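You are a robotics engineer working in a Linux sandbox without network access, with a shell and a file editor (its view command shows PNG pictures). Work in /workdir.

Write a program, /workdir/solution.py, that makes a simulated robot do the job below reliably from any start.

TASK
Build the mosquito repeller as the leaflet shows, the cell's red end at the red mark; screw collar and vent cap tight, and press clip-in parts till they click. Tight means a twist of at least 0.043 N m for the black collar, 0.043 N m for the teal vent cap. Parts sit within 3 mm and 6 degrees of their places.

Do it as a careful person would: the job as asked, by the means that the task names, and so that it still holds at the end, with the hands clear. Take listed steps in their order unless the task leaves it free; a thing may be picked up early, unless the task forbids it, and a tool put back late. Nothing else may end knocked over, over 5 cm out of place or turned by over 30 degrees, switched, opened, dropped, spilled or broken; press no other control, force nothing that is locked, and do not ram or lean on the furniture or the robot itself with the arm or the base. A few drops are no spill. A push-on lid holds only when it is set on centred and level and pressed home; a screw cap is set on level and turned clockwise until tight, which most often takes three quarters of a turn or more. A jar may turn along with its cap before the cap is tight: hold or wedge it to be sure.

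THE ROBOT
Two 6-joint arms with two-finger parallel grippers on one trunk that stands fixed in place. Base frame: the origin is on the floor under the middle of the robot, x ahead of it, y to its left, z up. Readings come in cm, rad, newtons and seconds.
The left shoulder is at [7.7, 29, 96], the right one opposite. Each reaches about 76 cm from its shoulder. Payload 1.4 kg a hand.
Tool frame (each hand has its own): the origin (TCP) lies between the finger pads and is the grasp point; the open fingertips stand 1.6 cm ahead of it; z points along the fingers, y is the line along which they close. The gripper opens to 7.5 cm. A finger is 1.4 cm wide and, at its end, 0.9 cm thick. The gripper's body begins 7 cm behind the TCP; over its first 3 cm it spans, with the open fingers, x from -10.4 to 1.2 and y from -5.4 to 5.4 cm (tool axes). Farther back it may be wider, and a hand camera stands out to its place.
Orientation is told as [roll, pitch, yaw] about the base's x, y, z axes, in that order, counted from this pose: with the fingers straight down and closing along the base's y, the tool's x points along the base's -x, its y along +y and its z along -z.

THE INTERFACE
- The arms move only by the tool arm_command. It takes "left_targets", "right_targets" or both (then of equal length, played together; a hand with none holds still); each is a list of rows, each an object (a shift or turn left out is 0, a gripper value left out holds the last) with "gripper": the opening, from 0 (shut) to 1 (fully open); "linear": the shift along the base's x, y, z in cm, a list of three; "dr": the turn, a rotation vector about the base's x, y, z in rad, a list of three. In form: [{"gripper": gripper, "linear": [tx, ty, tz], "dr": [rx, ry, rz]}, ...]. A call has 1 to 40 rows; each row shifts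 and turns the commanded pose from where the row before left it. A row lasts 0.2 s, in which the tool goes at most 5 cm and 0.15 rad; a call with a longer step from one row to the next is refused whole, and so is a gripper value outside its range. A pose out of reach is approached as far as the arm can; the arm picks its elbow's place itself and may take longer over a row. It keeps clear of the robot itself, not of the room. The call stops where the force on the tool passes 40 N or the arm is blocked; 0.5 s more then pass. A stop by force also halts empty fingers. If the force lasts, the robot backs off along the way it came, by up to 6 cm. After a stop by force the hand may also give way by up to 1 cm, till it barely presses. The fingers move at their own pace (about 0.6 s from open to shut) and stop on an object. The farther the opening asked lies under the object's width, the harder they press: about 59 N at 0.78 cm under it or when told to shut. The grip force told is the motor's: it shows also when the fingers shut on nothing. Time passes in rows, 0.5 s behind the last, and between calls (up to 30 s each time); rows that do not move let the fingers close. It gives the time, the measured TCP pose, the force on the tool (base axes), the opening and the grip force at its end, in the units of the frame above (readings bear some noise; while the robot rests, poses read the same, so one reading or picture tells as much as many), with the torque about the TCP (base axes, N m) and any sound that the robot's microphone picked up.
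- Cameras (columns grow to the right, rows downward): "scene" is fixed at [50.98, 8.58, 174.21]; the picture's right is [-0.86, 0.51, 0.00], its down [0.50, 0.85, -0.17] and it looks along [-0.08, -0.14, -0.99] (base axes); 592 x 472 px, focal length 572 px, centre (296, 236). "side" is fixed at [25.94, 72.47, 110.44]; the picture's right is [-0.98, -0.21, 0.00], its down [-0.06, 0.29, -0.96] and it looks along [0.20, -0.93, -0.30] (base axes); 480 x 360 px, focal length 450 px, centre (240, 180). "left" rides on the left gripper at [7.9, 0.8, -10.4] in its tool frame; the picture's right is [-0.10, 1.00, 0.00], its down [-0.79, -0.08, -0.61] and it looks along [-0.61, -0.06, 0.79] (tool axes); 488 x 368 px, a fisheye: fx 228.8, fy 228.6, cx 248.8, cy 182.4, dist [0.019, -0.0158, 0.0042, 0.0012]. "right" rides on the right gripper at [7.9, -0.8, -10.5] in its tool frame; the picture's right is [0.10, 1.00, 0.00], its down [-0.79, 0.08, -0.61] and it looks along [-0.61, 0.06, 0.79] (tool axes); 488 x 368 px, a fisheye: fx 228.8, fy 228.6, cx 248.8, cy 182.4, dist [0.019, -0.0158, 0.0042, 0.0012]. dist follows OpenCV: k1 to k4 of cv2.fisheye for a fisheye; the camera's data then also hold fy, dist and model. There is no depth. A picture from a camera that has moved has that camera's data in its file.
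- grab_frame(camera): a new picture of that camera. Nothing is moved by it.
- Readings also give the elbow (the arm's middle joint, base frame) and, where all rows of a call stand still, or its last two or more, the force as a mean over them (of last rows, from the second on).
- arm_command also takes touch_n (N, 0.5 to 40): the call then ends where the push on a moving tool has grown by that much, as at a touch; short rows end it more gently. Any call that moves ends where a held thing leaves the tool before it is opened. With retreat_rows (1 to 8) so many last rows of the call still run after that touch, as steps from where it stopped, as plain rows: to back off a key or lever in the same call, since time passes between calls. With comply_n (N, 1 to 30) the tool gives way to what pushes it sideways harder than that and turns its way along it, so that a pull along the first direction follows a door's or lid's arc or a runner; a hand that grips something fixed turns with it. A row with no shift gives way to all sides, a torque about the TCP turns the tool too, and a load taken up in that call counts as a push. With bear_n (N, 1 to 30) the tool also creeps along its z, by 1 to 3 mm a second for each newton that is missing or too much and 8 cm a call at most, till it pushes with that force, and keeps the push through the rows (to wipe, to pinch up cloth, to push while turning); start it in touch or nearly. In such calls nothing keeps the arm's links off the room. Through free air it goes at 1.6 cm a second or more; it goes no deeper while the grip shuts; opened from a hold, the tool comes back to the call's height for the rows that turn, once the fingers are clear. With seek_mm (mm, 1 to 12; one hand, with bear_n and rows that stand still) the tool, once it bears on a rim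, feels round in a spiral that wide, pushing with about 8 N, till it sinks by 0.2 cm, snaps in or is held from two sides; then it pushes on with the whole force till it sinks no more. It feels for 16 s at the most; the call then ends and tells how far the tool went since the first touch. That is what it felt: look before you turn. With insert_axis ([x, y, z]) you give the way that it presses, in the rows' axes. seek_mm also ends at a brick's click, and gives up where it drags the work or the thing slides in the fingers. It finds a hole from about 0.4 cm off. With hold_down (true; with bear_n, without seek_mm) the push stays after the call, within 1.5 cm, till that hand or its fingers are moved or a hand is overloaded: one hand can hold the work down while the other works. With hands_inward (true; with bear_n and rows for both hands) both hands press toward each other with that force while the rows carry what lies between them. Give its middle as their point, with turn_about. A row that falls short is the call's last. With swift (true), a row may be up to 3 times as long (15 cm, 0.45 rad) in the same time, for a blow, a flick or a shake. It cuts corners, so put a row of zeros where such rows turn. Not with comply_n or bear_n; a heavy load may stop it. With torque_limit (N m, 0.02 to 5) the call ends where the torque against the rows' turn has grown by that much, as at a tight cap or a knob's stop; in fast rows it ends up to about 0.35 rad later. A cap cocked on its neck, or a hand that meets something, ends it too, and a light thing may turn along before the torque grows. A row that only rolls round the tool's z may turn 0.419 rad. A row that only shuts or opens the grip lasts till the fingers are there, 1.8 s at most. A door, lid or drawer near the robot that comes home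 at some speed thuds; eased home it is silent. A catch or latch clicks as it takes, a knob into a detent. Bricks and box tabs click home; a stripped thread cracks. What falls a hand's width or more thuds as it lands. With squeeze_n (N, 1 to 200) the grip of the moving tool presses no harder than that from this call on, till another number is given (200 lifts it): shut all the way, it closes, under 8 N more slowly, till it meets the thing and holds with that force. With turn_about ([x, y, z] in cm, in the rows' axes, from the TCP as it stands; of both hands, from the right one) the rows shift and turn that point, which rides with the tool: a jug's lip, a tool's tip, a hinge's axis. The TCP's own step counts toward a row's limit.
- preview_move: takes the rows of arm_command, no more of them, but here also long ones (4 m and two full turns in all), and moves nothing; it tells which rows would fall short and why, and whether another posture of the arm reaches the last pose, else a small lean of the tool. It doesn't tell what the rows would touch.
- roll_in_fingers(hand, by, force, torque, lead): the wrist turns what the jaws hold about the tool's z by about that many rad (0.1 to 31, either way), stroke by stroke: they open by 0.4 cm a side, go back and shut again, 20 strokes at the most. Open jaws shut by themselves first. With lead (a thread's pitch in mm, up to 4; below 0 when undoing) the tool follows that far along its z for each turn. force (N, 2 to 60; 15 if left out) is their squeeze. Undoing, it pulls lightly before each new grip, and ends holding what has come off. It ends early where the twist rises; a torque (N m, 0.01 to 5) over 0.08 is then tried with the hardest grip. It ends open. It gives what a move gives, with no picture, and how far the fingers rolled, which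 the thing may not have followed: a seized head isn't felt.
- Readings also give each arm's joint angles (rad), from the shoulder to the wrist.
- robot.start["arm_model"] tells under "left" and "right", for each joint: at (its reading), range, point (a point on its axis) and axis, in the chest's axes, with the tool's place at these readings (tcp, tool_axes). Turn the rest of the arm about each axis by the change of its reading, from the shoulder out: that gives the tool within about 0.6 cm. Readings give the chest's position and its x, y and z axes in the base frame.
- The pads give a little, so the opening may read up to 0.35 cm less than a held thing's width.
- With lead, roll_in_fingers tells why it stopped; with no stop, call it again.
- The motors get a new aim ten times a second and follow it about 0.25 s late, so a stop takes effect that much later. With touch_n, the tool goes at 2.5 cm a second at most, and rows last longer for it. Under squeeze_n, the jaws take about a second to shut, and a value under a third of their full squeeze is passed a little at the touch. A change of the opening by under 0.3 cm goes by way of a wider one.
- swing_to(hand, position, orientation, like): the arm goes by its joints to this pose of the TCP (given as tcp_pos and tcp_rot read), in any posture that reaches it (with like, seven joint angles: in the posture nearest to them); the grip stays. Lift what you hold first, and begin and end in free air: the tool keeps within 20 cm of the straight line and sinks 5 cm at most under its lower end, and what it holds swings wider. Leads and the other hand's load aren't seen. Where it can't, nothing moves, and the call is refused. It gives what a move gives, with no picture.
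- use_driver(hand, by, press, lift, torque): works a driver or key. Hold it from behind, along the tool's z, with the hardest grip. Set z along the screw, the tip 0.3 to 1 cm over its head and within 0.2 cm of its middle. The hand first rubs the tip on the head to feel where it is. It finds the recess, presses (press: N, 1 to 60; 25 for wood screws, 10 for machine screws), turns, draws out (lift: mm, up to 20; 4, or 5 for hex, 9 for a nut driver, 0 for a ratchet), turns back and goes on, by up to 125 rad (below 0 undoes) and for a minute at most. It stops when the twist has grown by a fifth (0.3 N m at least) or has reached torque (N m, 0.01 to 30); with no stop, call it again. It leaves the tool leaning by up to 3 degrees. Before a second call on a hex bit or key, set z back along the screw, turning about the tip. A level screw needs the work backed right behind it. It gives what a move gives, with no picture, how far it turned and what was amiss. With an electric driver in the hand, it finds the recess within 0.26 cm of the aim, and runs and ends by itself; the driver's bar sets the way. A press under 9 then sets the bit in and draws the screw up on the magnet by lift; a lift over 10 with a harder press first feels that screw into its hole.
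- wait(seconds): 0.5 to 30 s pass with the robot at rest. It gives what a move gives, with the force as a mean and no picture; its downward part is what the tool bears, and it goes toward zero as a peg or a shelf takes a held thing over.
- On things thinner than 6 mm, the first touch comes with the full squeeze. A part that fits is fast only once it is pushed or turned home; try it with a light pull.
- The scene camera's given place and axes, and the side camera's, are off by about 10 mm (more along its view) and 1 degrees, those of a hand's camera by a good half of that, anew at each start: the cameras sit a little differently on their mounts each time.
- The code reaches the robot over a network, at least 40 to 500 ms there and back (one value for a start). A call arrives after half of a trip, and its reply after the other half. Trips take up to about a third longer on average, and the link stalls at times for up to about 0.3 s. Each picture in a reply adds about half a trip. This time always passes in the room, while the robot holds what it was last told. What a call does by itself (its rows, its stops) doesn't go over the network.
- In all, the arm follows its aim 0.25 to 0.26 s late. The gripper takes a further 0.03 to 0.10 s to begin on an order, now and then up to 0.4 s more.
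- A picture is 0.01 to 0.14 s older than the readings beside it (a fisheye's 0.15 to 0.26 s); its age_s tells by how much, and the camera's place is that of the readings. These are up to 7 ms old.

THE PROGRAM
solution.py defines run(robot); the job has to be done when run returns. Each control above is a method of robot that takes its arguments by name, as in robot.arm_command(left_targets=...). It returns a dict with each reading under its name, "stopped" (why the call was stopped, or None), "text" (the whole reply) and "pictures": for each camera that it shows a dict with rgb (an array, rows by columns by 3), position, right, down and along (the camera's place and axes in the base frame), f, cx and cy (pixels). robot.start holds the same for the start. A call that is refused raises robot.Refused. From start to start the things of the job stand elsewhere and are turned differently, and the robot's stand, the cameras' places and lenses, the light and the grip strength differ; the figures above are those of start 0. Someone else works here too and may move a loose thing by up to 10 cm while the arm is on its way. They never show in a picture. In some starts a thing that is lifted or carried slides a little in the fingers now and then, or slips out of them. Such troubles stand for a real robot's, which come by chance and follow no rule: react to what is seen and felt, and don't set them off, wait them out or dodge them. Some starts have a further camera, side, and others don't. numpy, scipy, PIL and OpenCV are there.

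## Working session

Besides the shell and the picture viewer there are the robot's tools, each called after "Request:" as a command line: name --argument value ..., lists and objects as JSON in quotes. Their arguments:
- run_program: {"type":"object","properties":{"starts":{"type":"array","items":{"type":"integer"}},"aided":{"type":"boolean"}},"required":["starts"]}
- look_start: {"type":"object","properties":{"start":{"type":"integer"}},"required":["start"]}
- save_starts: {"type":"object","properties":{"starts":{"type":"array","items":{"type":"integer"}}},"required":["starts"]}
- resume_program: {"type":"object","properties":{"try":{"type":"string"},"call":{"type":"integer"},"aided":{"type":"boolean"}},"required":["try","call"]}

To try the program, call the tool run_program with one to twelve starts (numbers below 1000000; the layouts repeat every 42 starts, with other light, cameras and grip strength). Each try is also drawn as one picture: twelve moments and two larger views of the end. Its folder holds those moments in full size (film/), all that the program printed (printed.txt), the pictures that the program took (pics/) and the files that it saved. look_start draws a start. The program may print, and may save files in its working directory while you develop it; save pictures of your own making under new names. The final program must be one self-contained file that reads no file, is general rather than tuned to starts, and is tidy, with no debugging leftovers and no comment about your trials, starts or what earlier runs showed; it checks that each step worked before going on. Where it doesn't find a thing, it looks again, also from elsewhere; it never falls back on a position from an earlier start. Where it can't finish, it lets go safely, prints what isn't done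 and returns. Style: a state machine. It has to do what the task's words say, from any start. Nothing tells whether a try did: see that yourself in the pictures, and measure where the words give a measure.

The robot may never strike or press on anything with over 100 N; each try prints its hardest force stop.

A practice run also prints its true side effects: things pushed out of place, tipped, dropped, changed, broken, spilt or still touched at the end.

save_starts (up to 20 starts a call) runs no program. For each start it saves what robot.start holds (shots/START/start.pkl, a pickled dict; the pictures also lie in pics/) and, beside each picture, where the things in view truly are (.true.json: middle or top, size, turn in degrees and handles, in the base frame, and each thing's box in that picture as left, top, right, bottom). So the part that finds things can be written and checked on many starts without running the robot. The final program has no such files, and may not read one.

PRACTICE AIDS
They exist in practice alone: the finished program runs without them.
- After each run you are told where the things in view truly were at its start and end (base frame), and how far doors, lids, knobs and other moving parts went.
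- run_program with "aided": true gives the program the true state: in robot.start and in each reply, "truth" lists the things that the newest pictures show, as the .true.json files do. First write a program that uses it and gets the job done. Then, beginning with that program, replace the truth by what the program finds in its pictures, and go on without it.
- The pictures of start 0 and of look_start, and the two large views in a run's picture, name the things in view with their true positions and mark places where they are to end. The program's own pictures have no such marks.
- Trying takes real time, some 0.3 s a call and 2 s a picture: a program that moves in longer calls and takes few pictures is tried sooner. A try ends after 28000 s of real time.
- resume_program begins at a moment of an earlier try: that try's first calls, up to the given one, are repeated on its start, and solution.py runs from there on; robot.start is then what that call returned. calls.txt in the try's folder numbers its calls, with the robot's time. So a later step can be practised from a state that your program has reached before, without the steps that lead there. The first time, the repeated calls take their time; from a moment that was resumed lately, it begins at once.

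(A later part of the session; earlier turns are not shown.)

Request:
run_program --starts '[759,760,769,770,774,775,777,780,782,787,790,796]' --aided true

```text
start 759: the program ran to its end; ended at 270 s after 117 calls; force stops 0; side effects: none; picture: runs/043_start759/film.png
truly, at the start (base frame, cm): weighted heater foot middle [56.0, 18.1, 76.6], turned -162.0 degrees; green heater cell middle [59.8, -23.5, 77.1], turned -90.0 degrees; amber refill middle [59.1, -9.8, 79.1], turned -167.0 degrees; beige wick middle [61.0, -17.0, 79.4], turned -90.0 degrees; teal cell cover middle [56.3, -35.1, 75.9], turned 133.0 degrees; white wick holder middle [44.1, 10.9, 75.7], turned 30.0 degrees; black collar middle [50.6, -18.9, 77.5], turned 158.0 degrees; white heater shell middle [60.4, 1.7, 80.1], turned -141.0 degrees; brown heating ring middle [53.8, -10.7, 77.1], turned -90.0 degrees; teal vent cap middle [50.8, 4.8, 76.2], turned -25.0 degrees; orange button cap middle [46.3, -10.7, 76.6], turned -90.0 degrees; green lamp lens middle [40.6, -23.6, 75.6], turned -90.0 degrees; grey parts pad middle [53.8, -12.5, 75.7], turned -90.0 degrees
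truly, at the end (base frame, cm): weighted heater foot middle [48.2, 24.9, 76.6], turned -163.0 degrees; green heater cell middle [59.8, -23.5, 77.1], turned -90.0 degrees; amber refill middle [59.1, -9.8, 79.1], turned -167.0 degrees; beige wick middle [61.0, -17.0, 79.4], turned -90.0 degrees; teal cell cover middle [56.3, -35.1, 75.9], turned 133.0 degrees; white wick holder middle [44.1, 10.9, 75.7], turned 30.0 degrees; black collar middle [50.6, -18.9, 77.5], turned 158.0 degrees; white heater shell middle [60.4, 1.7, 80.1], turned -141.0 degrees; brown heating ring middle [53.8, -10.7, 77.1], turned -90.0 degrees; teal vent cap middle [50.8, 4.8, 76.2], turned -25.0 degrees; orange button cap middle [46.3, -10.7, 76.6], turned -90.0 degrees; green lamp lens middle [43.3, 21.3, 77.6], turned 145.0 degrees

start 760: the program ran to its end; ended at 532 s after 213 calls; force stops 0; side effects: none; picture: runs/043_start760/film.png
truly, at the start (base frame, cm): weighted heater foot middle [50.0, 11.3, 76.6], turned -90.0 degrees; green heater cell middle [54.8, -28.5, 77.1], turned -90.0 degrees; amber refill middle [43.3, -8.1, 79.1], turned 118.0 degrees; beige wick middle [56.0, -22.0, 79.4], turned -90.0 degrees; teal cell cover middle [48.8, -39.4, 75.9], turned -1.0 degrees; white wick holder middle [57.7, 6.4, 75.7], turned -56.0 degrees; black collar middle [44.9, -21.6, 77.5], turned -11.0 degrees; white heater shell middle [55.2, -8.8, 80.1], turned -101.0 degrees; brown heating ring middle [57.4, -0.5, 76.1], turned -170.0 degrees; teal vent cap middle [47.0, -1.4, 77.0], turned 7.0 degrees; orange button cap middle [41.3, -15.7, 76.6], turned -90.0 degrees; green lamp lens middle [36.7, -19.1, 75.8], turned -133.0 degrees; grey parts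 pad middle [48.8, -17.5, 75.7], turned -90.0 degrees; mosquito repeller leaflet middle [71.5, -8.0, 88.3], turned -90.0 degrees
truly, at the end (base frame, cm): weighted heater foot middle [43.3, 13.9, 76.6], turned -86.0 degrees; green heater cell middle [54.8, -28.5, 77.1], turned -90.0 degrees; amber refill middle [43.3, -8.1, 79.1], turned 118.0 degrees; beige wick middle [56.0, -22.0, 79.4], turned -90.0 degrees; teal cell cover middle [48.8, -39.4, 75.9], turned -1.0 degrees; white wick holder middle [57.7, 6.4, 75.7], turned -56.0 degrees; black collar middle [44.9, -21.6, 77.5], turned -11.0 degrees; white heater shell middle [43.1, 17.5, 81.1], turned 93.0 degrees; brown heating ring middle [57.4, -0.5, 76.1], turned -170.0 degrees; teal vent cap middle [43.1, 17.5, 85.4], turned -95.0 degrees; orange button cap middle [41.3, -15.7, 76.6], turned -90.0 degrees; green lamp lens middle [36.7, -19.1, 75.8], turned -133.0 degrees; grey parts pad middle [48.8, -17.5, 75.7], turned -90.0 degrees

start 769: the program ran to its end; ended at 306 s after 131 calls; force stops 0; side effects: none; picture: runs/043_start769/film.png
truly, at the start (base frame, cm): weighted heater foot middle [36.0, 21.3, 76.6], turned -91.0 degrees; green heater cell middle [49.8, -18.5, 77.1], turned -90.0 degrees; amber refill middle [46.7, 10.8, 76.5], turned 112.0 degrees; beige wick middle [51.0, -12.0, 79.4], turned -90.0 degrees; teal cell cover middle [36.6, -28.7, 75.9], turned -115.0 degrees; white wick holder middle [36.3, 2.3, 76.5], turned -90.0 degrees; black collar middle [50.6, -25.2, 76.1], turned -115.0 degrees; white heater shell middle [47.3, 19.0, 78.7], turned -54.0 degrees; brown heating ring middle [35.5, 10.0, 76.1], turned 1.0 degrees; teal vent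 cap middle [49.5, 0.0, 77.6], turned -80.0 degrees; orange button cap middle [36.3, -5.7, 76.6], turned -90.0 degrees; green lamp lens middle [31.8, -10.9, 75.8], turned 163.0 degrees; grey parts pad middle [43.8, -7.5, 75.7], turned -90.0 degrees; mosquito repeller leaflet middle [66.5, 2.0, 88.3], turned -90.0 degrees
truly, at the end (base frame, cm): weighted heater foot middle [36.0, 21.3, 76.6], turned -91.0 degrees; green heater cell middle [49.8, -18.5, 77.1], turned -90.0 degrees; amber refill middle [36.0, 24.9, 79.7], turned -91.0 degrees; beige wick middle [51.0, -12.0, 79.4], turned -90.0 degrees; teal cell cover middle [36.6, -28.7, 75.9], turned -115.0 degrees; white wick holder middle [36.3, 2.3, 76.5], turned -90.0 degrees; black collar middle [50.6, -25.2, 76.1], turned -115.0 degrees; white heater shell middle [47.3, 19.0, 78.7], turned -54.0 degrees; brown heating ring middle [35.5, 10.0, 76.1], turned 1.0 degrees; teal vent cap middle [49.5, 0.0, 77.6], turned -80.0 degrees; orange button cap middle [36.3, -5.7, 76.6], turned -90.0 degrees; green lamp lens middle [31.8, -10.9, 75.8], turned 163.0 degrees

start 770: the program ran to its end; ended at 917 s after 426 calls; force stops 0; side effects: none; picture: runs/043_start770/film.png
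truly, at the start (base frame, cm): weighted heater foot middle [50.1, 14.0, 76.6], turned 22.0 degrees; green heater cell middle [54.8, -23.5, 77.1], turned -90.0 degrees; amber refill middle [53.5, -10.0, 79.1], turned -12.0 degrees; beige wick middle [56.0, -17.0, 79.4], turned -90.0 degrees; teal cell cover middle [43.3, -23.5, 76.8], turned -90.0 degrees; white wick holder middle [35.5, -3.9, 75.8], turned -87.0 degrees; black collar middle [46.5, -29.9, 76.1], turned -108.0 degrees; white heater shell middle [56.0, -2.7, 80.1], turned -90.0 degrees; brown heating ring middle [48.8, -10.7, 77.1], turned -90.0 degrees; teal vent cap middle [48.3, -2.7, 77.6], turned -90.0 degrees; orange button cap middle [41.3, -10.7, 76.6], turned -90.0 degrees; green lamp lens middle [40.5, -31.7, 75.8], turned 98.0 degrees; grey parts pad middle [48.8, -12.5, 75.7], turned -90.0 degrees; mosquito repeller leaflet middle [71.2, -4.9, 88.3], turned -90.0 degrees
truly, at the end (base frame, cm): weighted heater foot middle [44.7, 18.9, 76.6], turned 18.0 degrees; green heater cell middle [54.8, -23.5, 77.1], turned -90.0 degrees; amber refill middle [41.2, 17.9, 79.7], turned 18.0 degrees; beige wick middle [41.2, 17.8, 81.7], turned -133.0 degrees; teal cell cover middle [43.3, -23.5, 76.8], turned -90.0 degrees; white wick holder middle [41.2, 17.9, 82.5], turned 60.0 degrees; black collar middle [41.2, 17.9, 82.4], turned 113.0 degrees; white heater shell middle [56.0, -2.7, 80.1], turned -90.0 degrees; brown heating ring middle [48.8, -10.7, 77.1], turned -90.0 degrees; teal vent cap middle [48.3, -2.7, 77.6], turned -90.0 degrees; orange button cap middle [41.3, -10.7, 76.6], turned -90.0 degrees; green lamp lens middle [40.5, -31.7, 75.8], turned 98.0 degrees; grey parts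 pad middle [48.8, -12.5, 75.7], turned -90.0 degrees

start 774: the program ran to its end; ended at 1063 s after 489 calls; force stops 0; side effects: none; picture: runs/043_start774/film.png
truly, at the start (base frame, cm): weighted heater foot middle [45.6, 13.0, 76.6], turned -12.0 degrees; green heater cell middle [49.8, -28.5, 77.1], turned -90.0 degrees; amber refill middle [33.5, 3.1, 77.7], turned 169.0 degrees; beige wick middle [51.0, -22.0, 79.4], turned -90.0 degrees; teal cell cover middle [51.8, -36.9, 75.9], turned -72.0 degrees; white wick holder middle [36.7, -1.5, 75.8], turned 134.0 degrees; black collar middle [36.0, -27.1, 77.5], turned -132.0 degrees; white heater shell middle [45.1, -9.2, 80.1], turned -176.0 degrees; brown heating ring middle [43.8, -15.7, 77.1], turned -90.0 degrees; teal vent cap middle [45.7, 0.8, 76.2], turned -97.0 degrees; orange button cap middle [53.8, 2.1, 75.8], turned 144.0 degrees; green lamp lens middle [44.7, -39.1, 75.8], turned -26.0 degrees; grey parts pad middle [43.8, -17.5, 75.7], turned -90.0 degrees; mosquito repeller leaflet middle [66.5, -8.0, 88.3], turned -90.0 degrees
truly, at the end (base frame, cm): weighted heater foot middle [45.6, 13.0, 76.6], turned -12.0 degrees; green heater cell middle [49.8, -28.5, 77.1], turned -90.0 degrees; amber refill middle [41.2, -22.3, 79.1], turned 112.0 degrees; beige wick middle [51.2, -22.3, 79.5], turned -90.0 degrees; teal cell cover middle [51.8, -36.9, 75.9], turned -72.0 degrees; white wick holder middle [36.7, -1.5, 75.8], turned 134.0 degrees; black collar middle [36.0, -27.1, 77.5], turned -132.0 degrees; white heater shell middle [45.1, -9.2, 80.1], turned -176.0 degrees; brown heating ring middle [43.8, -15.7, 77.1], turned -90.0 degrees; teal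 vent cap middle [45.7, 0.8, 76.2], turned -97.0 degrees; orange button cap middle [53.8, 2.1, 75.8], turned 144.0 degrees; green lamp lens middle [44.7, -39.1, 75.8], turned -26.0 degrees; grey parts pad middle [43.8, -17.5, 75.7], turned -90.0 degrees

start 775: the program ran to its end; ended at 488 s after 200 calls; force stops 0; side effects: none; picture: runs/043_start775/film.png
truly, at the start (base frame, cm): weighted heater foot middle [33.3, 14.6, 76.6], turned -133.0 degrees; green heater cell middle [39.8, -23.5, 77.1], turned -90.0 degrees; amber refill middle [39.1, -11.0, 79.1], turned 135.0 degrees; beige wick middle [41.0, -17.0, 79.4], turned -90.0 degrees; teal cell cover middle [26.7, -32.2, 75.9], turned -96.0 degrees; white wick holder middle [26.3, -2.7, 76.5], turned -90.0 degrees; black collar middle [33.9, -26.5, 77.5], turned -93.0 degrees; white heater shell middle [41.0, -2.7, 80.1], turned -90.0 degrees; brown heating ring middle [20.4, -9.8, 76.4], turned -93.0 degrees; teal vent cap middle [32.2, -8.6, 77.6], turned 92.0 degrees; orange button cap middle [26.3, -10.7, 76.6], turned -90.0 degrees; green lamp lens middle [36.2, -35.1, 75.8], turned 160.0 degrees; grey parts pad middle [33.8, -12.5, 75.7], turned -90.0 degrees; mosquito repeller leaflet middle [56.5, -3.0, 88.3], turned -90.0 degrees
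truly, at the end (base frame, cm): weighted heater foot middle [33.3, 14.6, 76.6], turned -133.0 degrees; green heater cell middle [39.8, -23.5, 77.1], turned -90.0 degrees; amber refill middle [39.1, -11.0, 79.1], turned 135.0 degrees; beige wick middle [41.0, -17.0, 79.4], turned -90.0 degrees; teal cell cover middle [26.7, -32.2, 75.9], turned -96.0 degrees; white wick holder middle [26.3, -2.7, 76.5], turned -90.0 degrees; black collar middle [33.9, -26.5, 77.5], turned -93.0 degrees; white heater shell middle [35.7, 17.2, 81.1], turned 47.0 degrees; brown heating ring middle [35.7, 17.2, 84.9], turned 47.0 degrees; teal vent cap middle [32.3, -8.7, 77.6], turned 92.0 degrees; orange button cap middle [26.3, -10.7, 76.6], turned -90.0 degrees; green lamp lens middle [36.2, -35.1, 75.8], turned 160.0 degrees; grey parts pad middle [33.8, -12.5, 75.7], turned -90.0 degrees

start 777: the program ran to its end; ended at 836 s after 404 calls; force stops 0; side effects: none; picture: runs/043_start777/film.png
truly, at the start (base frame, cm): weighted heater foot middle [39.0, 17.8, 76.6], turned 10.0 degrees; green heater cell middle [49.8, -18.5, 77.1], turned -90.0 degrees; amber refill middle [33.6, 1.3, 79.1], turned -142.0 degrees; beige wick middle [51.0, -12.0, 79.4], turned -90.0 degrees; teal cell cover middle [39.8, -29.1, 75.9], turned 119.0 degrees; white wick holder middle [38.6, 9.1, 75.7], turned 112.0 degrees; black collar middle [29.7, -17.4, 76.3], turned 87.0 degrees; white heater shell middle [52.0, 19.0, 78.7], turned -88.0 degrees; brown heating ring middle [42.7, 8.4, 76.1], turned 71.0 degrees; teal vent cap middle [43.8, -0.1, 77.6], turned 73.0 degrees; orange button cap middle [36.3, -5.7, 76.6], turned -90.0 degrees; green lamp lens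 middle [49.8, -23.2, 75.8], turned 32.0 degrees; grey parts pad middle [43.8, -7.5, 75.7], turned -90.0 degrees; mosquito repeller leaflet middle [66.5, 2.0, 88.3], turned -90.0 degrees
truly, at the end (base frame, cm): weighted heater foot middle [39.0, 17.8, 76.6], turned 10.0 degrees; green heater cell middle [49.8, -18.5, 77.1], turned -90.0 degrees; amber refill middle [35.5, 17.2, 79.7], turned -171.0 degrees; beige wick middle [35.4, 17.2, 81.7], turned -129.0 degrees; teal cell cover middle [39.8, -29.1, 75.9], turned 119.0 degrees; black collar middle [35.5, 17.2, 82.4], turned -26.0 degrees; white heater shell middle [52.0, 19.0, 78.7], turned -88.0 degrees; brown heating ring middle [42.4, 8.5, 76.1], turned 71.0 degrees; teal vent cap middle [43.8, -0.1, 77.6], turned 73.0 degrees; orange button cap middle [36.3, -5.7, 76.6], turned -90.0 degrees; green lamp lens middle [49.8, -23.2, 75.8], turned 32.0 degrees; grey parts pad middle [43.8, -7.5, 75.7], turned -90.0 degrees

start 780: the program ran to its end; ended at 952 s after 437 calls; force stops 0; side effects: none; picture: runs/043_start780/film.png
truly, at the start (base frame, cm): weighted heater foot middle [44.0, 20.0, 76.6], turned -90.0 degrees; green heater cell middle [49.8, -18.5, 77.1], turned -90.0 degrees; amber refill middle [53.3, 17.3, 77.7], turned 179.0 degrees; beige wick middle [51.0, -12.0, 79.4], turned -90.0 degrees; teal cell cover middle [33.0, -25.9, 75.9], turned -88.0 degrees; white wick holder middle [33.2, 8.1, 75.7], turned -64.0 degrees; black collar middle [38.8, -26.9, 76.1], turned 82.0 degrees; white heater shell middle [33.7, 17.0, 78.7], turned -148.0 degrees; brown heating ring middle [43.8, -5.7, 77.1], turned -90.0 degrees; teal vent cap middle [44.1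, 8.4, 77.1], turned -118.0 degrees; orange button cap middle [36.3, -5.7, 76.6], turned -90.0 degrees; green lamp lens middle [49.3, -27.2, 75.8], turned 161.0 degrees; grey parts pad middle [43.8, -7.5, 75.7], turned -90.0 degrees; mosquito repeller leaflet middle [66.5, 2.0, 88.3], turned -90.0 degrees
truly, at the end (base frame, cm): weighted heater foot middle [44.0, 20.0, 76.6], turned -90.0 degrees; green heater cell middle [49.8, -18.5, 77.1], turned -90.0 degrees; amber refill middle [53.3, 17.3, 77.7], turned 179.0 degrees; beige wick middle [51.0, -12.0, 79.4], turned -90.0 degrees; teal cell cover middle [44.4, 18.0, 78.3], turned 90.0 degrees; white wick holder middle [33.2, 8.1, 75.7], turned -64.0 degrees; black collar middle [38.9, -25.9, 76.1], turned 77.0 degrees; white heater shell middle [44.0, 23.6, 81.1], turned 89.0 degrees; brown heating ring middle [43.8, -5.7, 77.1], turned -90.0 degrees; teal vent cap middle [44.0, 23.6, 85.4], turned -179.0 degrees; orange button cap middle [36.3, -5.7, 76.6], turned -90.0 degrees; green lamp lens middle [49.3, -27.2, 75.8], turned 161.0 degrees

start 782: the program ran to its end; ended at 495 s after 226 calls; force stops 0; side effects: none; picture: runs/043_start782/film.png
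truly, at the start (base frame, cm): weighted heater foot middle [43.1, 14.6, 76.6], turned -122.0 degrees; green heater cell middle [49.8, -23.5, 77.1], turned -90.0 degrees; amber refill middle [51.0, -10.7, 79.1], turned -90.0 degrees; beige wick middle [51.0, -17.0, 79.4], turned -90.0 degrees; teal cell cover middle [38.3, -23.5, 76.8], turned -90.0 degrees; white wick holder middle [36.3, -2.8, 76.5], turned -90.0 degrees; black collar middle [40.2, -18.2, 77.5], turned -161.0 degrees; white heater shell middle [51.0, -2.7, 80.1], turned -90.0 degrees; brown heating ring middle [30.6, -10.6, 76.4], turned -90.0 degrees; teal vent cap middle [41.5, -6.4, 77.6], turned -164.0 degrees; orange button cap middle [36.3, -10.7, 76.6], turned -90.0 degrees; green lamp lens middle [34.9, -27.8, 75.8], turned 85.0 degrees; grey parts pad middle [43.8, -12.5, 75.7], turned -90.0 degrees; mosquito repeller leaflet middle [66.5, -3.0, 88.3], turned -90.0 degrees
truly, at the end (base frame, cm): weighted heater foot middle [43.1, 14.6, 76.6], turned -122.0 degrees; green heater cell middle [49.9, -23.6, 77.1], turned -89.0 degrees; amber refill middle [50.9, -10.8, 79.1], turned -89.0 degrees; beige wick middle [51.0, -17.1, 79.4], turned -89.0 degrees; teal cell cover middle [38.4, -23.7, 76.8], turned -89.0 degrees; white wick holder middle [36.1, -3.0, 76.5], turned -88.0 degrees; black collar middle [40.2, -18.4, 77.5], turned -160.0 degrees; white heater shell middle [44.9, 17.7, 81.1], turned 58.0 degrees; brown heating ring middle [44.9, 17.7, 84.9], turned 58.0 degrees; teal vent cap middle [44.0, -12.4, 77.6], turned -166.0 degrees; orange button cap middle [36.2, -11.0, 76.6], turned -89.0 degrees; green lamp lens middle [34.9, -27.9, 75.8], turned 84.0 degrees; grey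 parts pad middle [43.8, -12.7, 75.7], turned -89.0 degrees

start 787: the program ran to its end; ended at 458 s after 197 calls; force stops 0; side effects: none; picture: runs/043_start787/film.png
truly, at the start (base frame, cm): weighted heater foot middle [34.5, 25.3, 76.6], turned -99.0 degrees; green heater cell middle [39.8, -13.5, 77.1], turned -90.0 degrees; amber refill middle [42.7, 11.9, 79.1], turned -138.0 degrees; beige wick middle [41.0, -7.0, 79.4], turned -90.0 degrees; teal cell cover middle [36.0, -23.9, 75.9], turned -155.0 degrees; white wick holder middle [43.5, 23.3, 75.7], turned -124.0 degrees; black collar middle [29.2, -19.6, 76.1], turned -64.0 degrees; white heater shell middle [25.2, 10.8, 80.1], turned -18.0 degrees; brown heating ring middle [23.7, 25.6, 76.1], turned -135.0 degrees; teal vent cap middle [35.3, 3.2, 77.6], turned -157.0 degrees; orange button cap middle [24.3, 17.6, 75.8], turned -76.0 degrees; green lamp lens middle [18.7, -14.8, 75.8], turned 167.0 degrees; grey parts pad middle [33.8, -2.5, 75.7], turned -90.0 degrees; mosquito repeller leaflet middle [56.5, 7.0, 88.3], turned -90.0 degrees
truly, at the end (base frame, cm): weighted heater foot middle [34.5, 25.3, 76.6], turned -99.0 degrees; green heater cell middle [39.8, -13.5, 77.1], turned -90.0 degrees; amber refill middle [42.7, 11.9, 79.1], turned -138.0 degrees; beige wick middle [41.0, -7.0, 79.4], turned -90.0 degrees; teal cell cover middle [36.0, -23.9, 75.9], turned -155.0 degrees; white wick holder middle [43.5, 23.3, 75.7], turned -124.0 degrees; black collar middle [29.5, -19.5, 76.1], turned -64.0 degrees; white heater shell middle [25.2, 10.8, 80.1], turned -18.0 degrees; brown heating ring middle [23.7, 25.6, 76.1], turned -135.0 degrees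; teal vent cap middle [35.3, 3.2, 77.6], turned -157.0 degrees; orange button cap middle [24.3, 17.6, 75.8], turned -76.0 degrees; green lamp lens middle [35.5, 19.3, 77.6], turned -42.0 degrees

start 790: the program ran to its end; ended at 664 s after 288 calls; force stops 0; side effects: none; picture: runs/043_start790/film.png
truly, at the start (base frame, cm): weighted heater foot middle [27.3, 19.3, 76.6], turned -150.0 degrees; green heater cell middle [39.8, -18.5, 77.1], turned -90.0 degrees; amber refill middle [41.0, -5.7, 79.1], turned -90.0 degrees; beige wick middle [41.0, -12.0, 79.4], turned -90.0 degrees; teal cell cover middle [21.9, -24.8, 76.2], turned -178.0 degrees; white wick holder middle [26.3, 2.3, 76.5], turned -90.0 degrees; black collar middle [31.6, -10.4, 77.5], turned 44.0 degrees; white heater shell middle [41.0, 2.3, 80.1], turned -90.0 degrees; brown heating ring middle [42.7, 12.5, 76.1], turned -116.0 degrees; teal vent cap middle [33.3, 2.3, 77.6], turned -90.0 degrees; orange button cap middle [26.3, -5.7, 76.6], turned -90.0 degrees; green lamp lens middle [34.2, -27.8, 75.8], turned -11.0 degrees; grey parts pad middle [33.8, -7.5, 75.7], turned -90.0 degrees; mosquito repeller leaflet middle [56.5, 2.0, 88.3], turned -90.0 degrees
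truly, at the end (base frame, cm): weighted heater foot middle [27.3, 19.3, 76.6], turned -150.0 degrees; green heater cell middle [39.8, -18.5, 77.1], turned -90.0 degrees; amber refill middle [41.0, -5.7, 79.1], turned -90.0 degrees; beige wick middle [41.0, -12.0, 79.4], turned -90.0 degrees; teal cell cover middle [25.4, 18.2, 77.9], turned -150.0 degrees; white wick holder middle [26.3, 2.3, 76.5], turned -90.0 degrees; black collar middle [31.9, -11.0, 77.5], turned 43.0 degrees; white heater shell middle [41.0, 2.3, 80.1], turned -90.0 degrees; brown heating ring middle [42.7, 12.5, 76.1], turned -116.0 degrees; teal vent cap middle [33.3, 2.3, 77.6], turned -90.0 degrees; orange button cap middle [26.3, -5.7, 76.6], turned -90.0 degrees; green lamp lens middle [34.2, -27.8, 75.8], turned -11.0 degrees; grey parts pad middle [33.8, -7.5, 75.7], turned -90.0 degrees

start 796: the program ran to its end; ended at 1038 s after 450 calls; force stops 0; side effects: none; picture: runs/043_start796/film.png
truly, at the start (base frame, cm): weighted heater foot middle [49.0, 10.0, 76.6], turned -90.0 degrees; green heater cell middle [54.8, -28.5, 77.1], turned -90.0 degrees; amber refill middle [42.9, -15.4, 79.1], turned -155.0 degrees; beige wick middle [56.0, -22.0, 79.4], turned -90.0 degrees; teal cell cover middle [49.4, -35.7, 76.2], turned -132.0 degrees; white wick holder middle [56.5, 9.8, 75.7], turned 85.0 degrees; black collar middle [34.0, -25.4, 76.3], turned -99.0 degrees; white heater shell middle [56.0, -7.7, 80.1], turned -90.0 degrees; brown heating ring middle [44.2, -1.1, 76.1], turned 168.0 degrees; teal vent cap middle [39.1, 9.4, 76.2], turned -25.0 degrees; orange button cap middle [51.7, -0.1, 75.8], turned 110.0 degrees; green lamp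 lens middle [57.7, -40.5, 75.8], turned -160.0 degrees; grey parts pad middle [48.8, -17.5, 75.7], turned -90.0 degrees
truly, at the end (base frame, cm): weighted heater foot middle [47.1, 18.7, 76.6], turned -90.0 degrees; green heater cell middle [54.8, -28.5, 77.1], turned -90.0 degrees; amber refill middle [47.1, 22.3, 79.7], turned 90.0 degrees; beige wick middle [47.2, 22.3, 81.6], turned -75.0 degrees; teal cell cover middle [47.1, 16.5, 77.9], turned 90.0 degrees; white wick holder middle [47.1, 22.3, 82.5], turned -100.0 degrees; black collar middle [47.1, 22.3, 82.4], turned -66.0 degrees; white heater shell middle [56.0, -7.7, 80.1], turned -90.0 degrees; brown heating ring middle [44.3, -1.1, 76.1], turned 169.0 degrees; teal vent cap middle [39.1, 9.4, 76.2], turned -25.0 degrees; orange button cap middle [51.7, -0.1, 75.8], turned 110.0 degrees; green lamp lens middle [57.7, -40.5, 75.8], turned -160.0 degrees; grey parts pad middle [48.8, -17.5, 75.7], turned -90.0 degrees
```

```bash
cd /workdir; python3 dev/sm.py 043; cat /tmp/plans.txt
```

```text
== 759 L3
slide_foot | lens#60: rs26 lF P +snap R FINISH#116
== 760 L4
slide_foot noloc | shell#55: rs lF P +snap R | cap#135: lF +pop screw R H +snap FINISH#212
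== 769 L13
refill#32: ls rs50 lF R FINISH#130
== 770 L14
?holder slide_foot <no longer in its place: heater foot> | refill#44: rs lF R | holder#125: ls40 lF P +snap R | collar#193: rs lF screw R | wick#316: rF40 C*3 C~ C^ R FINISH#424
== 774 L18
?foot ?collar*3 | refill#46: rfree aside rfree aside rfree aside rfree aside rfree aside rfree aside rfree aside rfree aside rfree aside rfree aside rfree aside rfree aside rfree aside rfree aside rfree aside rfree aside rfree aside <SKIP refill> FINISH#488
== 775 L19
shell#33: lF P +snap R | ring#83: lfree aside ls30 ?ring <heating ring is not where it was> lF +snap R FINISH#198
== 777 L21
refill#32: lF C^ R | holder#82: lF C^ +snap R | collar#139: rs rs40 <no longer in its place: heating ring> rs40 lF screw R | wick#306: rF30 C C^ C R FINISH#402
== 780 L24
cover#33: rs40 !right hand out of reach, <right arm did not get through: out of reach> rs40 !right hand out of reach, <right arm did not get through: out of reach> rs ?cover*2 rs50 ?cover lF P C~ P C~ P R H*2 <a clip has not been heard to click> | shell#239: lF !stopped in row 10 (left <left arm did not get through: stopped in row 10 (left hand):> ?shell noloc*2 ?shell noloc*2 ?shell noloc ?shell*3 <heater shell is not where it was> ?shell lF28 P +snap R | cap#365: lF +pop screw R H +snap FINISH#436
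== 782 L26
?lens | shell#33: rs lF C~ +snap R | ring#120: rfree aside rs41 lF <no longer in its place: vent cap> lF +snap R FINISH#225
== 787 L31
lens#45: ls !left hand out of reach, <left arm did not get through: out of reach> <no grip takes lamp lens to its place>*3 rfree aside rs40 rs30 lF +snap R FINISH#196
== 790 L34
?cover | cover#34: rfree aside rfree aside lfree aside rs30 <no longer in its place: collar> rs30 ?cover*2 rs40 <there is no free way for right hand> rs40 <there is no free way for right hand> rs40 lF C~ +snap R FINISH#287
== 796 L40
?cover slide_foot <fingers missed heater foot> slide_foot | cover#67: rs37 lF C^ P +snap R | refill#146: rs lF R | holder#225: lF C +snap^ R | collar#283: rs40 lF screw R | wick#398: rF50 C^ R FINISH#448
0 31s 
P 0 cell: t90 r 20/-0 c6.0 > t90 l 0/-0 c1.9; cover: t0 r 10/0 c5.1 > t0 l 10/0 c1.5; lens: t0 r 0/-0 c5.5 > t0 l 0/0 c1.8; refill: t0 r 30/-0 c4.8 > t0 l 0/0 c0.3; collar: t0 r 0/-0 c3.8 > t0 l 0/0 c0.5; shell: t0 l 30/0 c4.8 > t0 l 0/0 c0.3
1 38s cover r0.69 lead0.01 d0.1 t26/0
P 1 cell: t90 r 10/0 c6.0 > t90 l 0/0 c2.3; cover: t26 r 26/26 c7.8 > t0 l 0/0 c1.6; lens: t0 r 10/-0 c5.0 > t0 l 0/0 c1.1; shell: t0 r 0/0 c3.7 > t0 l 0/0 c0.3
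P 2 cell: t90 r 0/0 c5.4 > t90 l 0/-0 c1.7; lens: t0 r 0/0 c4.6 > t0 l 0/0 c1.1; holder: FREE t90 l 0/-0 c0.2; collar: t0 r 0/-0 c3.6 > t0 l 0/0 c0.3; cap: t22 l 22/-0 c0.6
P 3 cell: t90 r 20/-0 c6.2 > t90 l 0/-0 c2.1; cover: t0 r 10/-0 c5.4 > t0 l 0/0 c1.9; lens: t66 r 26/0 c6.4 > t0 l 0/0 c1.1; button: t0 r 0/-0 c5.0 > t0 l 0/0 c1.1; refill: t0 r 30/0 c5.1 > t0 l 0/0 c0.7; collar: t0 r 0/0 c4.3 > t0 l 0/0 c1.0; wick: t0 r 50/-0 c27.9 > t90 l 40/0 c21.1; shell: t0 l 40/-0 c6.4 > t0 l 10/0 c1.1; ring: t0 r 10/0 c4.7 > t0 l 0/0 c1.1
P 4 cell: t90 r 10/-0 c5.4 > t90 l 0/-0 c1.8; cover: t0 r 0/0 c5.2 > t0 l 0/0 c1.6; lens: t0 l 40/-0 c8.1 > t0 l 0/0 c1.1; holder: t0 l 30/0 c6.1 > t0 l 0/0 c1.4; collar: t0 r 0/0 c3.6 > t0 l 0/0 c0.3; shell: t0 r 20/0 c4.9 > t0 l 0/0 c0.6; ring: t0 r 30/-0 c5.9 > t0 l 0/0 c0.7; cap: t23 l 23/-0 c0.6
P 5 cell: t90 r 0/-0 c5.2 > t90 l 0/-0 c1.7; cover: t33 r 33/-33 c9.1 > t0 l 0/0 c1.6; lens: t0 r 0/-0 c4.7 > t0 l 0/0 c1.1; refill: t90 l 40/-0 c6.5 > t0 l 0/0 c0.3; collar: t90 r 30/-0 c6.4 > t0 l 0/0 c0.3
P 6 cell: t90 r 0/-0 c5.3 > t90 l 0/-0 c1.9; cover: t0 r 0/-0 c5.2 > t0 l 0/0 c1.6; refill: t0 r 0/-0 c3.7 > t0 l 0/0 c0.3; collar: t0 r 0/-0 c3.6 > t0 l 0/0 c0.3; cap: t28 l 28/10 c0.9
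P 7 cell: t90 r 0/-0 c5.5 > t90 l 0/-0 c1.9; cover: t13 r 13/-8 c4.7 > t0 l 0/0 c0.8; lens: t0 r 40/-0 c8.0 > t0 l 0/0 c1.1; holder: BOLD t0 l 10/0 c2.5; collar: t0 r 0/0 c3.6 > t0 l 0/0 c0.3
P 8 cell: t90 r 0/-0 c5.1 > t90 l 0/0 c1.7; cover: t0 r 0/0 c5.0 > t0 l 0/0 c1.6; lens: t180 r 50/-0 c16.7 > t90 r 40/-0 c8.1 > t0 l 0/0 c1.1
P 9 cell: t90 r 10/-0 c5.3 > t90 l 0/0 c1.7; cover: t1 r 1/1 c5.2 > t0 l 0/0 c1.6; lens: t0 r 0/0 c4.6 > t0 l 0/0 c1.1; button: FREE t180 l 0/-0 c0.4; collar: t0 r 0/-0 c3.6 > t0 l 0/0 c0.3; ring: t30 l 30/-17 c1.6; cap: t24 l 24/-22 c1.3
10 101s 
P 10 cell: t90 r 20/-0 c8.8 > t90 l 10/0 c4.0; cover: t0 r 10/-0 c5.4 > t0 l 0/0 c1.6; lens: t0 r 0/-0 c4.7 > t0 l 0/0 c1.1; refill: t0 r 20/0 c4.3 > t0 l 0/0 c0.3; collar: t0 r 0/0 c3.6 > t0 l 0/0 c0.3; shell: t0 r 30/0 c4.9 > t0 l 0/0 c0.4
P 11 cell: t90 r 10/-0 c5.3 > t90 l 0/-0 c1.8; cover: t0 r 10/-0 c5.2 > t0 l 0/0 c1.6; lens: t0 r 0/-0 c4.7 > t0 l 0/0 c1.1; button: FREE t66 l 0/-0 c0.6; collar: t0 r 0/-0 c3.7 > t0 l 0/0 c0.3
12 122s 
P 12 collar: t0 r 0/-0 c3.7 > t0 l 0/0 c0.3; shell: t0 r 10/-0 c3.9 > t0 l 0/0 c0.3
P 13 cell: t90 r 0/-0 c5.3 > t90 l 0/-0 c1.8; cover: t0 r 0/-0 c5.0 > t0 l 0/0 c1.6; lens: BOLD t0 l 0/0 c2.9; refill: t90 l 20/-0 c12.1 > t90 r 40/-0 c6.1 > t0 l 0/0 c0.3; collar: t0 r 0/-0 c3.6 > t0 l 0/0 c0.3
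P 14 cell: t90 r 10/-0 c5.3 > t90 l 0/0 c1.8; cover: t0 r 10/0 c5.2 > t0 l 10/0 c1.4; lens: t0 r 0/-0 c4.7 > t0 l 0/0 c1.1; refill: t0 r 20/0 c4.1 > t0 l 0/0 c0.3; holder: t90 l 40/-0 c8.0 > t0 l 0/0 c1.4; collar: t0 r 0/-0 c3.6 > t0 l 0/0 c0.3; shell: t0 r 30/0 c4.8 > t0 l 0/0 c0.3; ring: t1 r 1/0 c4.1 > t0 l 0/0 c0.7
P 15 cell: t90 r 10/-0 c5.5 > t90 l 0/0 c1.9; cover: t0 r 10/0 c5.7 > t0 l 0/0 c1.6; lens: t180 r 40/-0 c18.6 > t90 r 50/0 c8.3 > t0 l 0/0 c1.1; button: t90 l 0/-0 c12.6 > t90 l 30/-0 c7.6 > t0 l 0/0 c1.1; refill: t90 l 40/-0 c7.4 > t0 l 0/0 c0.3; collar: t0 r 0/0 c3.6 > t0 l 0/0 c0.3; shell: t0 r 30/-0 c4.8 > t0 l 0/0 c0.3
16 18s 
P 16 collar: t0 r 0/-0 c3.7 > t0 l 0/0 c0.3; shell: t0 r 20/0 c4.5 > t0 l 0/0 c0.4; ring: t0 r 0/0 c4.2 > t0 l 0/0 c0.7
17 21s 
P 17 cell: t90 r 20/-0 c6.5 > t90 l 0/-0 c1.8; cover: t0 r 40/0 c8.0 > t0 l 10/0 c2.5; lens: t0 r 0/0 c5.7 > t0 l 0/0 c2.1; collar: t0 r 10/-0 c4.1 > t0 l 0/0 c0.3; wick: t0 r 50/0 c28.2 > t90 l 40/-0 c20.7; ring: t0 r 0/-0 c4.3 > t0 l 0/0 c0.9; cap: t0 r 10/-0 c4.9 > t0 l 0/0 c1.3
P 18 cell: t90 r 0/-0 c5.3 > t90 l 0/0 c1.9; cover: t26 r 28/-26 c7.5 > t0 l 0/0 c0.9; lens: t0 r 0/0 c4.7 > t0 l 0/0 c1.1; holder: t67 l 27/0 c6.6 > t0 l 0/0 c1.4; collar: t0 r 0/-0 c3.6 > t0 l 0/0 c0.3; shell: t0 r 0/-0 c3.6 > t0 l 0/0 c0.3; ring: t1 r 1/-0 c4.1 > t0 l 0/0 c0.7
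P 19 collar: t0 r 0/-0 c3.6 > t0 l 0/0 c0.3; ring: FREE t90 l 20/-0 c0.7
20 39s 
P 20 cell: t90 r 0/-0 c5.2 > t90 l 0/0 c1.7; cover: t0 r 0/0 c4.1 > t0 l 0/0 c0.6; lens: t0 r 10/-0 c5.0 > t0 l 0/0 c1.1
P 21 cell: t90 r 30/-0 c7.3 > t90 l 0/0 c1.8; cover: t0 r 0/-0 c5.2 > t0 l 0/0 c1.8; lens: t0 r 10/0 c5.0 > t0 l 0/0 c1.1; collar: t90 r 0/0 c11.0 > t90 r 40/-0 c6.1 > t0 l 0/0 c0.3
22 33s ring r0.78 lead0.00 d0.3 t180/0
P 22 cell: t90 r 0/-0 c5.6 > t90 l 0/-0 c2.1; cover: t0 r 0/-0 c5.1 > t0 l 0/0 c1.6; lens: t0 r 0/-0 c4.7 > t0 l 0/0 c1.1; collar: t0 r 0/0 c3.6 > t0 l 0/0 c0.3; ring: FREE t180 l 0/-0 c0.2
P 23 cell: t90 r 10/-0 c5.3 > t90 l 0/-0 c1.7; cover: t0 r 10/-0 c5.1 > t0 l 0/0 c1.6; lens: t0 r 0/-0 c4.6 > t0 l 0/0 c1.1; refill: t0 r 0/0 c3.6 > t0 l 0/0 c0.3; collar: t0 r 0/-0 c3.6 > t0 l 0/0 c0.3; shell: t22 l 22/17 c1.4
P 24 cell: t90 r 0/-0 c5.3 > t90 l 0/-0 c1.7; cover: t180 r 20/-0 c17.2 > t80 l 30/-0 c7.2 > t0 l 0/0 c1.6; lens: t0 r 0/0 c4.7 > t0 l 0/0 c1.1; collar: t0 r 0/-0 c3.7 > t0 l 0/0 c0.3; cap: t24 l 24/-17 c1.0
P 25 cell: t90 r 10/-0 c6.1 > t90 l 0/-0 c2.5; cover: t0 r 0/-0 c5.6 > t0 l 0/0 c2.3; lens: t9 l 7/-6 c2.4; collar: t0 r 0/-0 c3.6 > t0 l 0/0 c0.3; shell: t91 r 57/-30 c7.7 > t0 l 0/0 c0.3
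P 26 cell: t90 r 10/-0 c6.0 > t90 l 0/-0 c2.3; cover: t0 r 0/0 c5.4 > t0 l 0/0 c1.6; lens: BOLD t180 r 25/-0 c19.3 > t90 r 30/-0 c8.3 > t0 l 0/0 c1.1; refill: t0 r 10/0 c3.8 > t0 l 0/0 c0.3; collar: t0 r 0/-0 c3.7 > t0 l 0/0 c0.3; shell: t0 l 30/0 c5.1 > t0 l 0/0 c0.3; ring: BOLD t90 l 22/-20 c50.4
P 27 cell: t90 r 20/-0 c5.9 > t90 l 0/-0 c1.7; cover: t34 r 35/34 c10.6 > t0 l 0/0 c2.0; lens: t0 r 40/0 c8.0 > t0 l 0/0 c1.1; button: t0 l 30/0 c6.3 > t0 l 0/0 c1.1; collar: t0 r 0/-0 c3.7 > t0 l 0/0 c0.3; ring: t0 r 0/0 c4.1 > t0 l 0/0 c0.7; cap: t0 r 20/-0 c4.1 > t0 l 0/0 c0.3
28 43s 
P 28 cell: t90 r 30/-0 c7.1 > t90 l 0/0 c2.0; cover: t0 r 20/-0 c5.6 > t0 l 0/0 c1.6; lens: t0 r 0/-0 c5.4 > t0 l 0/0 c1.1; refill: t0 r 30/0 c5.0 > t0 l 0/0 c0.3; collar: t0 r 20/0 c4.3 > t0 l 0/0 c0.3; shell: t0 l 40/0 c6.4 > t0 l 10/0 c1.1; ring: t0 r 30/0 c5.3 > t0 l 0/0 c0.7
P 29 cell: t90 r 10/0 c5.4 > t90 l 0/-0 c1.8; cover: t6 r 4/0 c3.7; button: t0 r 30/-0 c6.5 > t0 l 0/0 c1.1; refill: t0 l 30/0 c4.8 > t0 l 0/0 c0.3; collar: t0 r 0/0 c3.7 > t0 l 0/0 c0.3; shell: t0 r 20/0 c4.2 > t0 l 0/0 c0.3; ring: t0 r 0/-0 c4.1 > t0 l 0/0 c0.7
30 31s lens r0.75 lead0.04 d0.0 t9/0
P 30 cell: t90 r 0/0 c5.3 > t90 l 0/-0 c1.8; cover: t0 r 0/-0 c5.2 > t0 l 0/0 c1.6; lens: BOLD t9 l 25/8 c6.7
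P 31 cell: t90 r 0/-0 c5.1 > t90 l 0/-0 c1.7; cover: t0 r 0/0 c5.0 > t0 l 0/0 c1.6; lens: BOLD t180 l 25/0 c19.3 > t90 r 30/-0 c8.2 > t0 l 0/0 c1.1
P 32 cell: t90 r 10/-0 c5.5 > t90 l 0/0 c1.9; cover: t0 r 0/-0 c5.0 > t0 l 0/0 c1.6; lens: t90 r 50/-0 c9.0 > t0 l 0/0 c1.1; button LOST; refill: t0 r 30/0 c5.5 > t0 l 0/0 c0.3; holder: t0 r 20/-0 c5.7 > t0 l 0/0 c1.4; collar: t90 r 40/-0 c10.7 > t0 r 0/0 c3.6 > t0 l 0/0 c0.3; shell: t0 r 20/-0 c4.1 > t0 l 0/0 c0.3; ring: t1 r 1/-0 c4.1 > t0 l 0/0 c0.7; cap: t30 l 30/-0 c1.4
33 25s 
P 33 cell: t90 r 10/0 c5.5 > t90 l 0/0 c1.9; cover: t0 r 10/-0 c4.3 > t0 l 0/0 c0.6; lens: t0 l 40/0 c8.0 > t0 l 0/0 c1.1; button: t0 r 0/0 c5.0 > t0 l 0/0 c1.1; refill: t0 r 0/0 c3.8 > t0 l 0/0 c0.3; holder: t0 l 20/-0 c6.0 > t0 l 0/0 c1.4; collar: t0 r 0/-0 c3.7 > t0 l 0/0 c0.3; shell: t0 r 20/0 c4.5 > t0 l 0/0 c0.4; ring: t0 r 30/-0 c5.4 > t0 l 0/0 c0.7
P 34 cell: t90 r 0/-0 c5.2 > t90 l 0/-0 c1.7; cover: FREE t26 r 11/11 c1.3
```

```bash
cd /workdir/runs; head -24 043_start774/log.txt | cut -c1-220; echo; head -60 043_start780/log.txt | cut -c1-260
```

```text
SURVEY #0
  search foot 0.46 [178.5 -345.6 0.0] tilt 0/0 yaw -91/-12.0
  search collar 0.19 [108.7 253.6 -15.2] tilt 75/0 yaw -112/-132.0
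  search collar 0.33 [96.9 251.1 -12.4] tilt 90/0 yaw 92/-132.0
  search collar 0.05 [93.2 255.1 -14.6] tilt 45/0 yaw 5/-132.0
PICK #46 refill right free tilt=0 0.05
PUT_ASIDE #57
PICK #72 refill right free tilt=0 0.05
PUT_ASIDE #81
PICK #96 refill right free tilt=0 0.05
PUT_ASIDE #105
PICK #120 refill right free tilt=0 0.05
PUT_ASIDE #129
PICK #143 refill right free tilt=0 0.05
PUT_ASIDE #153
PICK #168 refill right free tilt=0 0.05
PUT_ASIDE #181
PICK #195 refill right free tilt=0 0.06
PUT_ASIDE #205
PICK #219 refill right free tilt=0 0.06
PUT_ASIDE #232
PICK #246 refill right free tilt=0 0.06
PUT_ASIDE #255
PICK #270 refill right free tilt=0 0.06

SURVEY #0
PICK #33 cover right stop tilt=40 14.74
   !!  right hand out of reach, approached as far as the arm can: row 1 (row 1: the arm would meet the robot's body; short by 0.5 cm and 0.0 rad)
the right arm did not get through: out of reach
RECOVER #38
PICK #46 cover right stop tilt=40 16.29
   !!  right hand out of reach, approached as far as the arm can: row 1 (row 1: the arm would meet the robot's body; short by 0.5 cm and 0.0 rad)
the right arm did not get through: out of reach
RECOVER #51
PICK #59 cover right stop tilt=20 17.10
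  search cover 0.93 [2.8 3.8 0.1] tilt 90/90 yaw -44/-45.0
  search cover 0.94 [2.8 3.7 0.2] tilt 90/90 yaw -43/-45.0
PICK #98 cover right stop tilt=50 7.62
  search cover 1.09 [-0.5 -0.9 0.4] tilt 0/180 yaw 68/68.0
PICK #127 cover left final tilt=0 1.62
PRESS #154 [1.7 -2.0 2.1] r1.1/1.3 err [0.0 -0.1 -3.7] t1 2.40 -0.20 z2.4-4.4 t180 y-180
CAUGHT #159 [1.9 -1.2 1.6] r1.1/1.2 err [0.2 -0.3 -4.1] t1 2.40 -0.10 z2.4-4.3 t180 y-180
  rub 0 8 [0.4,0.3,-0.8] [-0.7,0.5,-0.5] [0.0,-0.6,-0.8] [-0.3,0.5,-0.7] [-0.6,-1.0,-0.9] [0.2,0.4,-1.0] [-1.8,0.3,-0.8] [0.2,-0.3,-1.0]
PRESS #173 [-1.3 -0.7 2.1] r1.1/1.2 err [0.6 -0.2 -3.6] t0 2.10 -0.00 z2.4-4.4 t179 y-180
CAUGHT #178 [-1.3 -0.3 1.7] r1.1/1.2 err [0.3 -0.2 -4.0] t0 2.10 -0.00 z2.4-4.3 t180 y-180
  rub 0 8 [0.0,0.3,-0.8] [-1.8,0.7,-0.6] [-0.5,-0.3,-0.6] [-0.5,1.0,-1.0] [-0.9,-0.6,-0.8] [0.3,0.5,-1.0] [-2.3,0.3,-0.5] [-0.2,-0.4,-0.9]
PRESS #196 [-0.1 0.5 1.8] r1.1/1.2 err [0.4 -0.3 -3.8] t0 2.20 0.10 z2.4-4.4 t179 y-180
RELEASE #201 [-0.1 0.6 1.5] r1.1/1.2 err [0.4 -0.3 -4.1] t0 2.20 0.10 z2.4-4.3 t180 y-180
PRESS_HOME #204
PRESS_HOME #213
  seen cover 2 1.16 rise 0.03 2.10 0.10 z2.4-4.3 t180 y179
a clip has not been heard to click
PICK #239 shell left final tilt=0 0.32
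   !! stopped in row 10 (left hand): the held thing left the tool
the left arm did not get through: stopped in row 10 (left hand): the held thing left the tool; the commanded pose is now the measured one
RECOVER #252
  search shell 0.43 [-145.9 192.3 -18.0] tilt 90/37 yaw -159/177.0
  #264 look l NOLOC [0.0 0.0 0.0 0.0 0.0 0.0]
  #267 look l NOLOC [0.0 0.0 0.0 0.0 0.0 0.0]
  search shell 0.49 [-138.9 198.0 -18.0] tilt 90/37 yaw 175/177.0
  #270 look l NOLOC [-0.1 -0.0 -0.0 0.0 0.0 0.0]
  #273 look l NOLOC [-0.0 0.1 0.0 -0.0 -0.0 -0.0]
  search shell 0.51 [-138.9 198.0 -18.0] tilt 90/37 yaw 175/177.0
  #279 look l NOLOC [0.0 0.1 0.0 -0.0 -0.0 -0.0]
  search shell 0.23 [-211.9 162.6 -21.0] tilt 90/37 yaw -72/177.0
  search shell 0.12 [-210.5 132.8 -18.0] tilt 90/37 yaw 127/177.0
  search shell 0.24 [-214.2 149.1 -18.0] tilt 90/37 yaw 0/177.0
the heater shell is not where it was
RECOVER #279
  search shell None 
PICK #313 shell left final tilt=28 2.24
PRESS #354 [-0.7 -0.4 2.3] r1.1/0.7 err [0.1 -0.1 -0.8] t1 -3.60 0.00 z2.6-10.1 t1 y-180
   !!  heard: snap
RELEASE #356 [-0.8 -0.1 -0.4] r1.1/0.7 err [0.2 0.2 -0.5] t1 -3.60 0.00 z2.4-9.8 t1 y-180
PICK #365 cap left final tilt=23 1.00
   !!  heard: pop
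SCREW #390 [-1.2 1.0 6.3] r0.5/1.0 err [1.1 -1.2 1.6] t1 -3.60 0.00 z9.7-12.2 t1 y93
  twists 1.4:0.04 0.6:0.08 1.4:0.05 1.4:0.08 1.1:0.00 1.4:0.04 1.0:0.06 0.4:0.08 0.4:0.19 0.0:STOP
RELEASE #418 [-0.8 0.4 0.1] r0.5/1.0 err [0.9 -0.9 0.3] t1 -3.60 0.00 z9.2-11.6 t0 y-89
PRESS_HOME #421
   !!  heard: snap
  seen cap 2 0.96 rise -0.04 -3.60 0.00 z9.2-11.6 t0 y-89
FINISH #436
```

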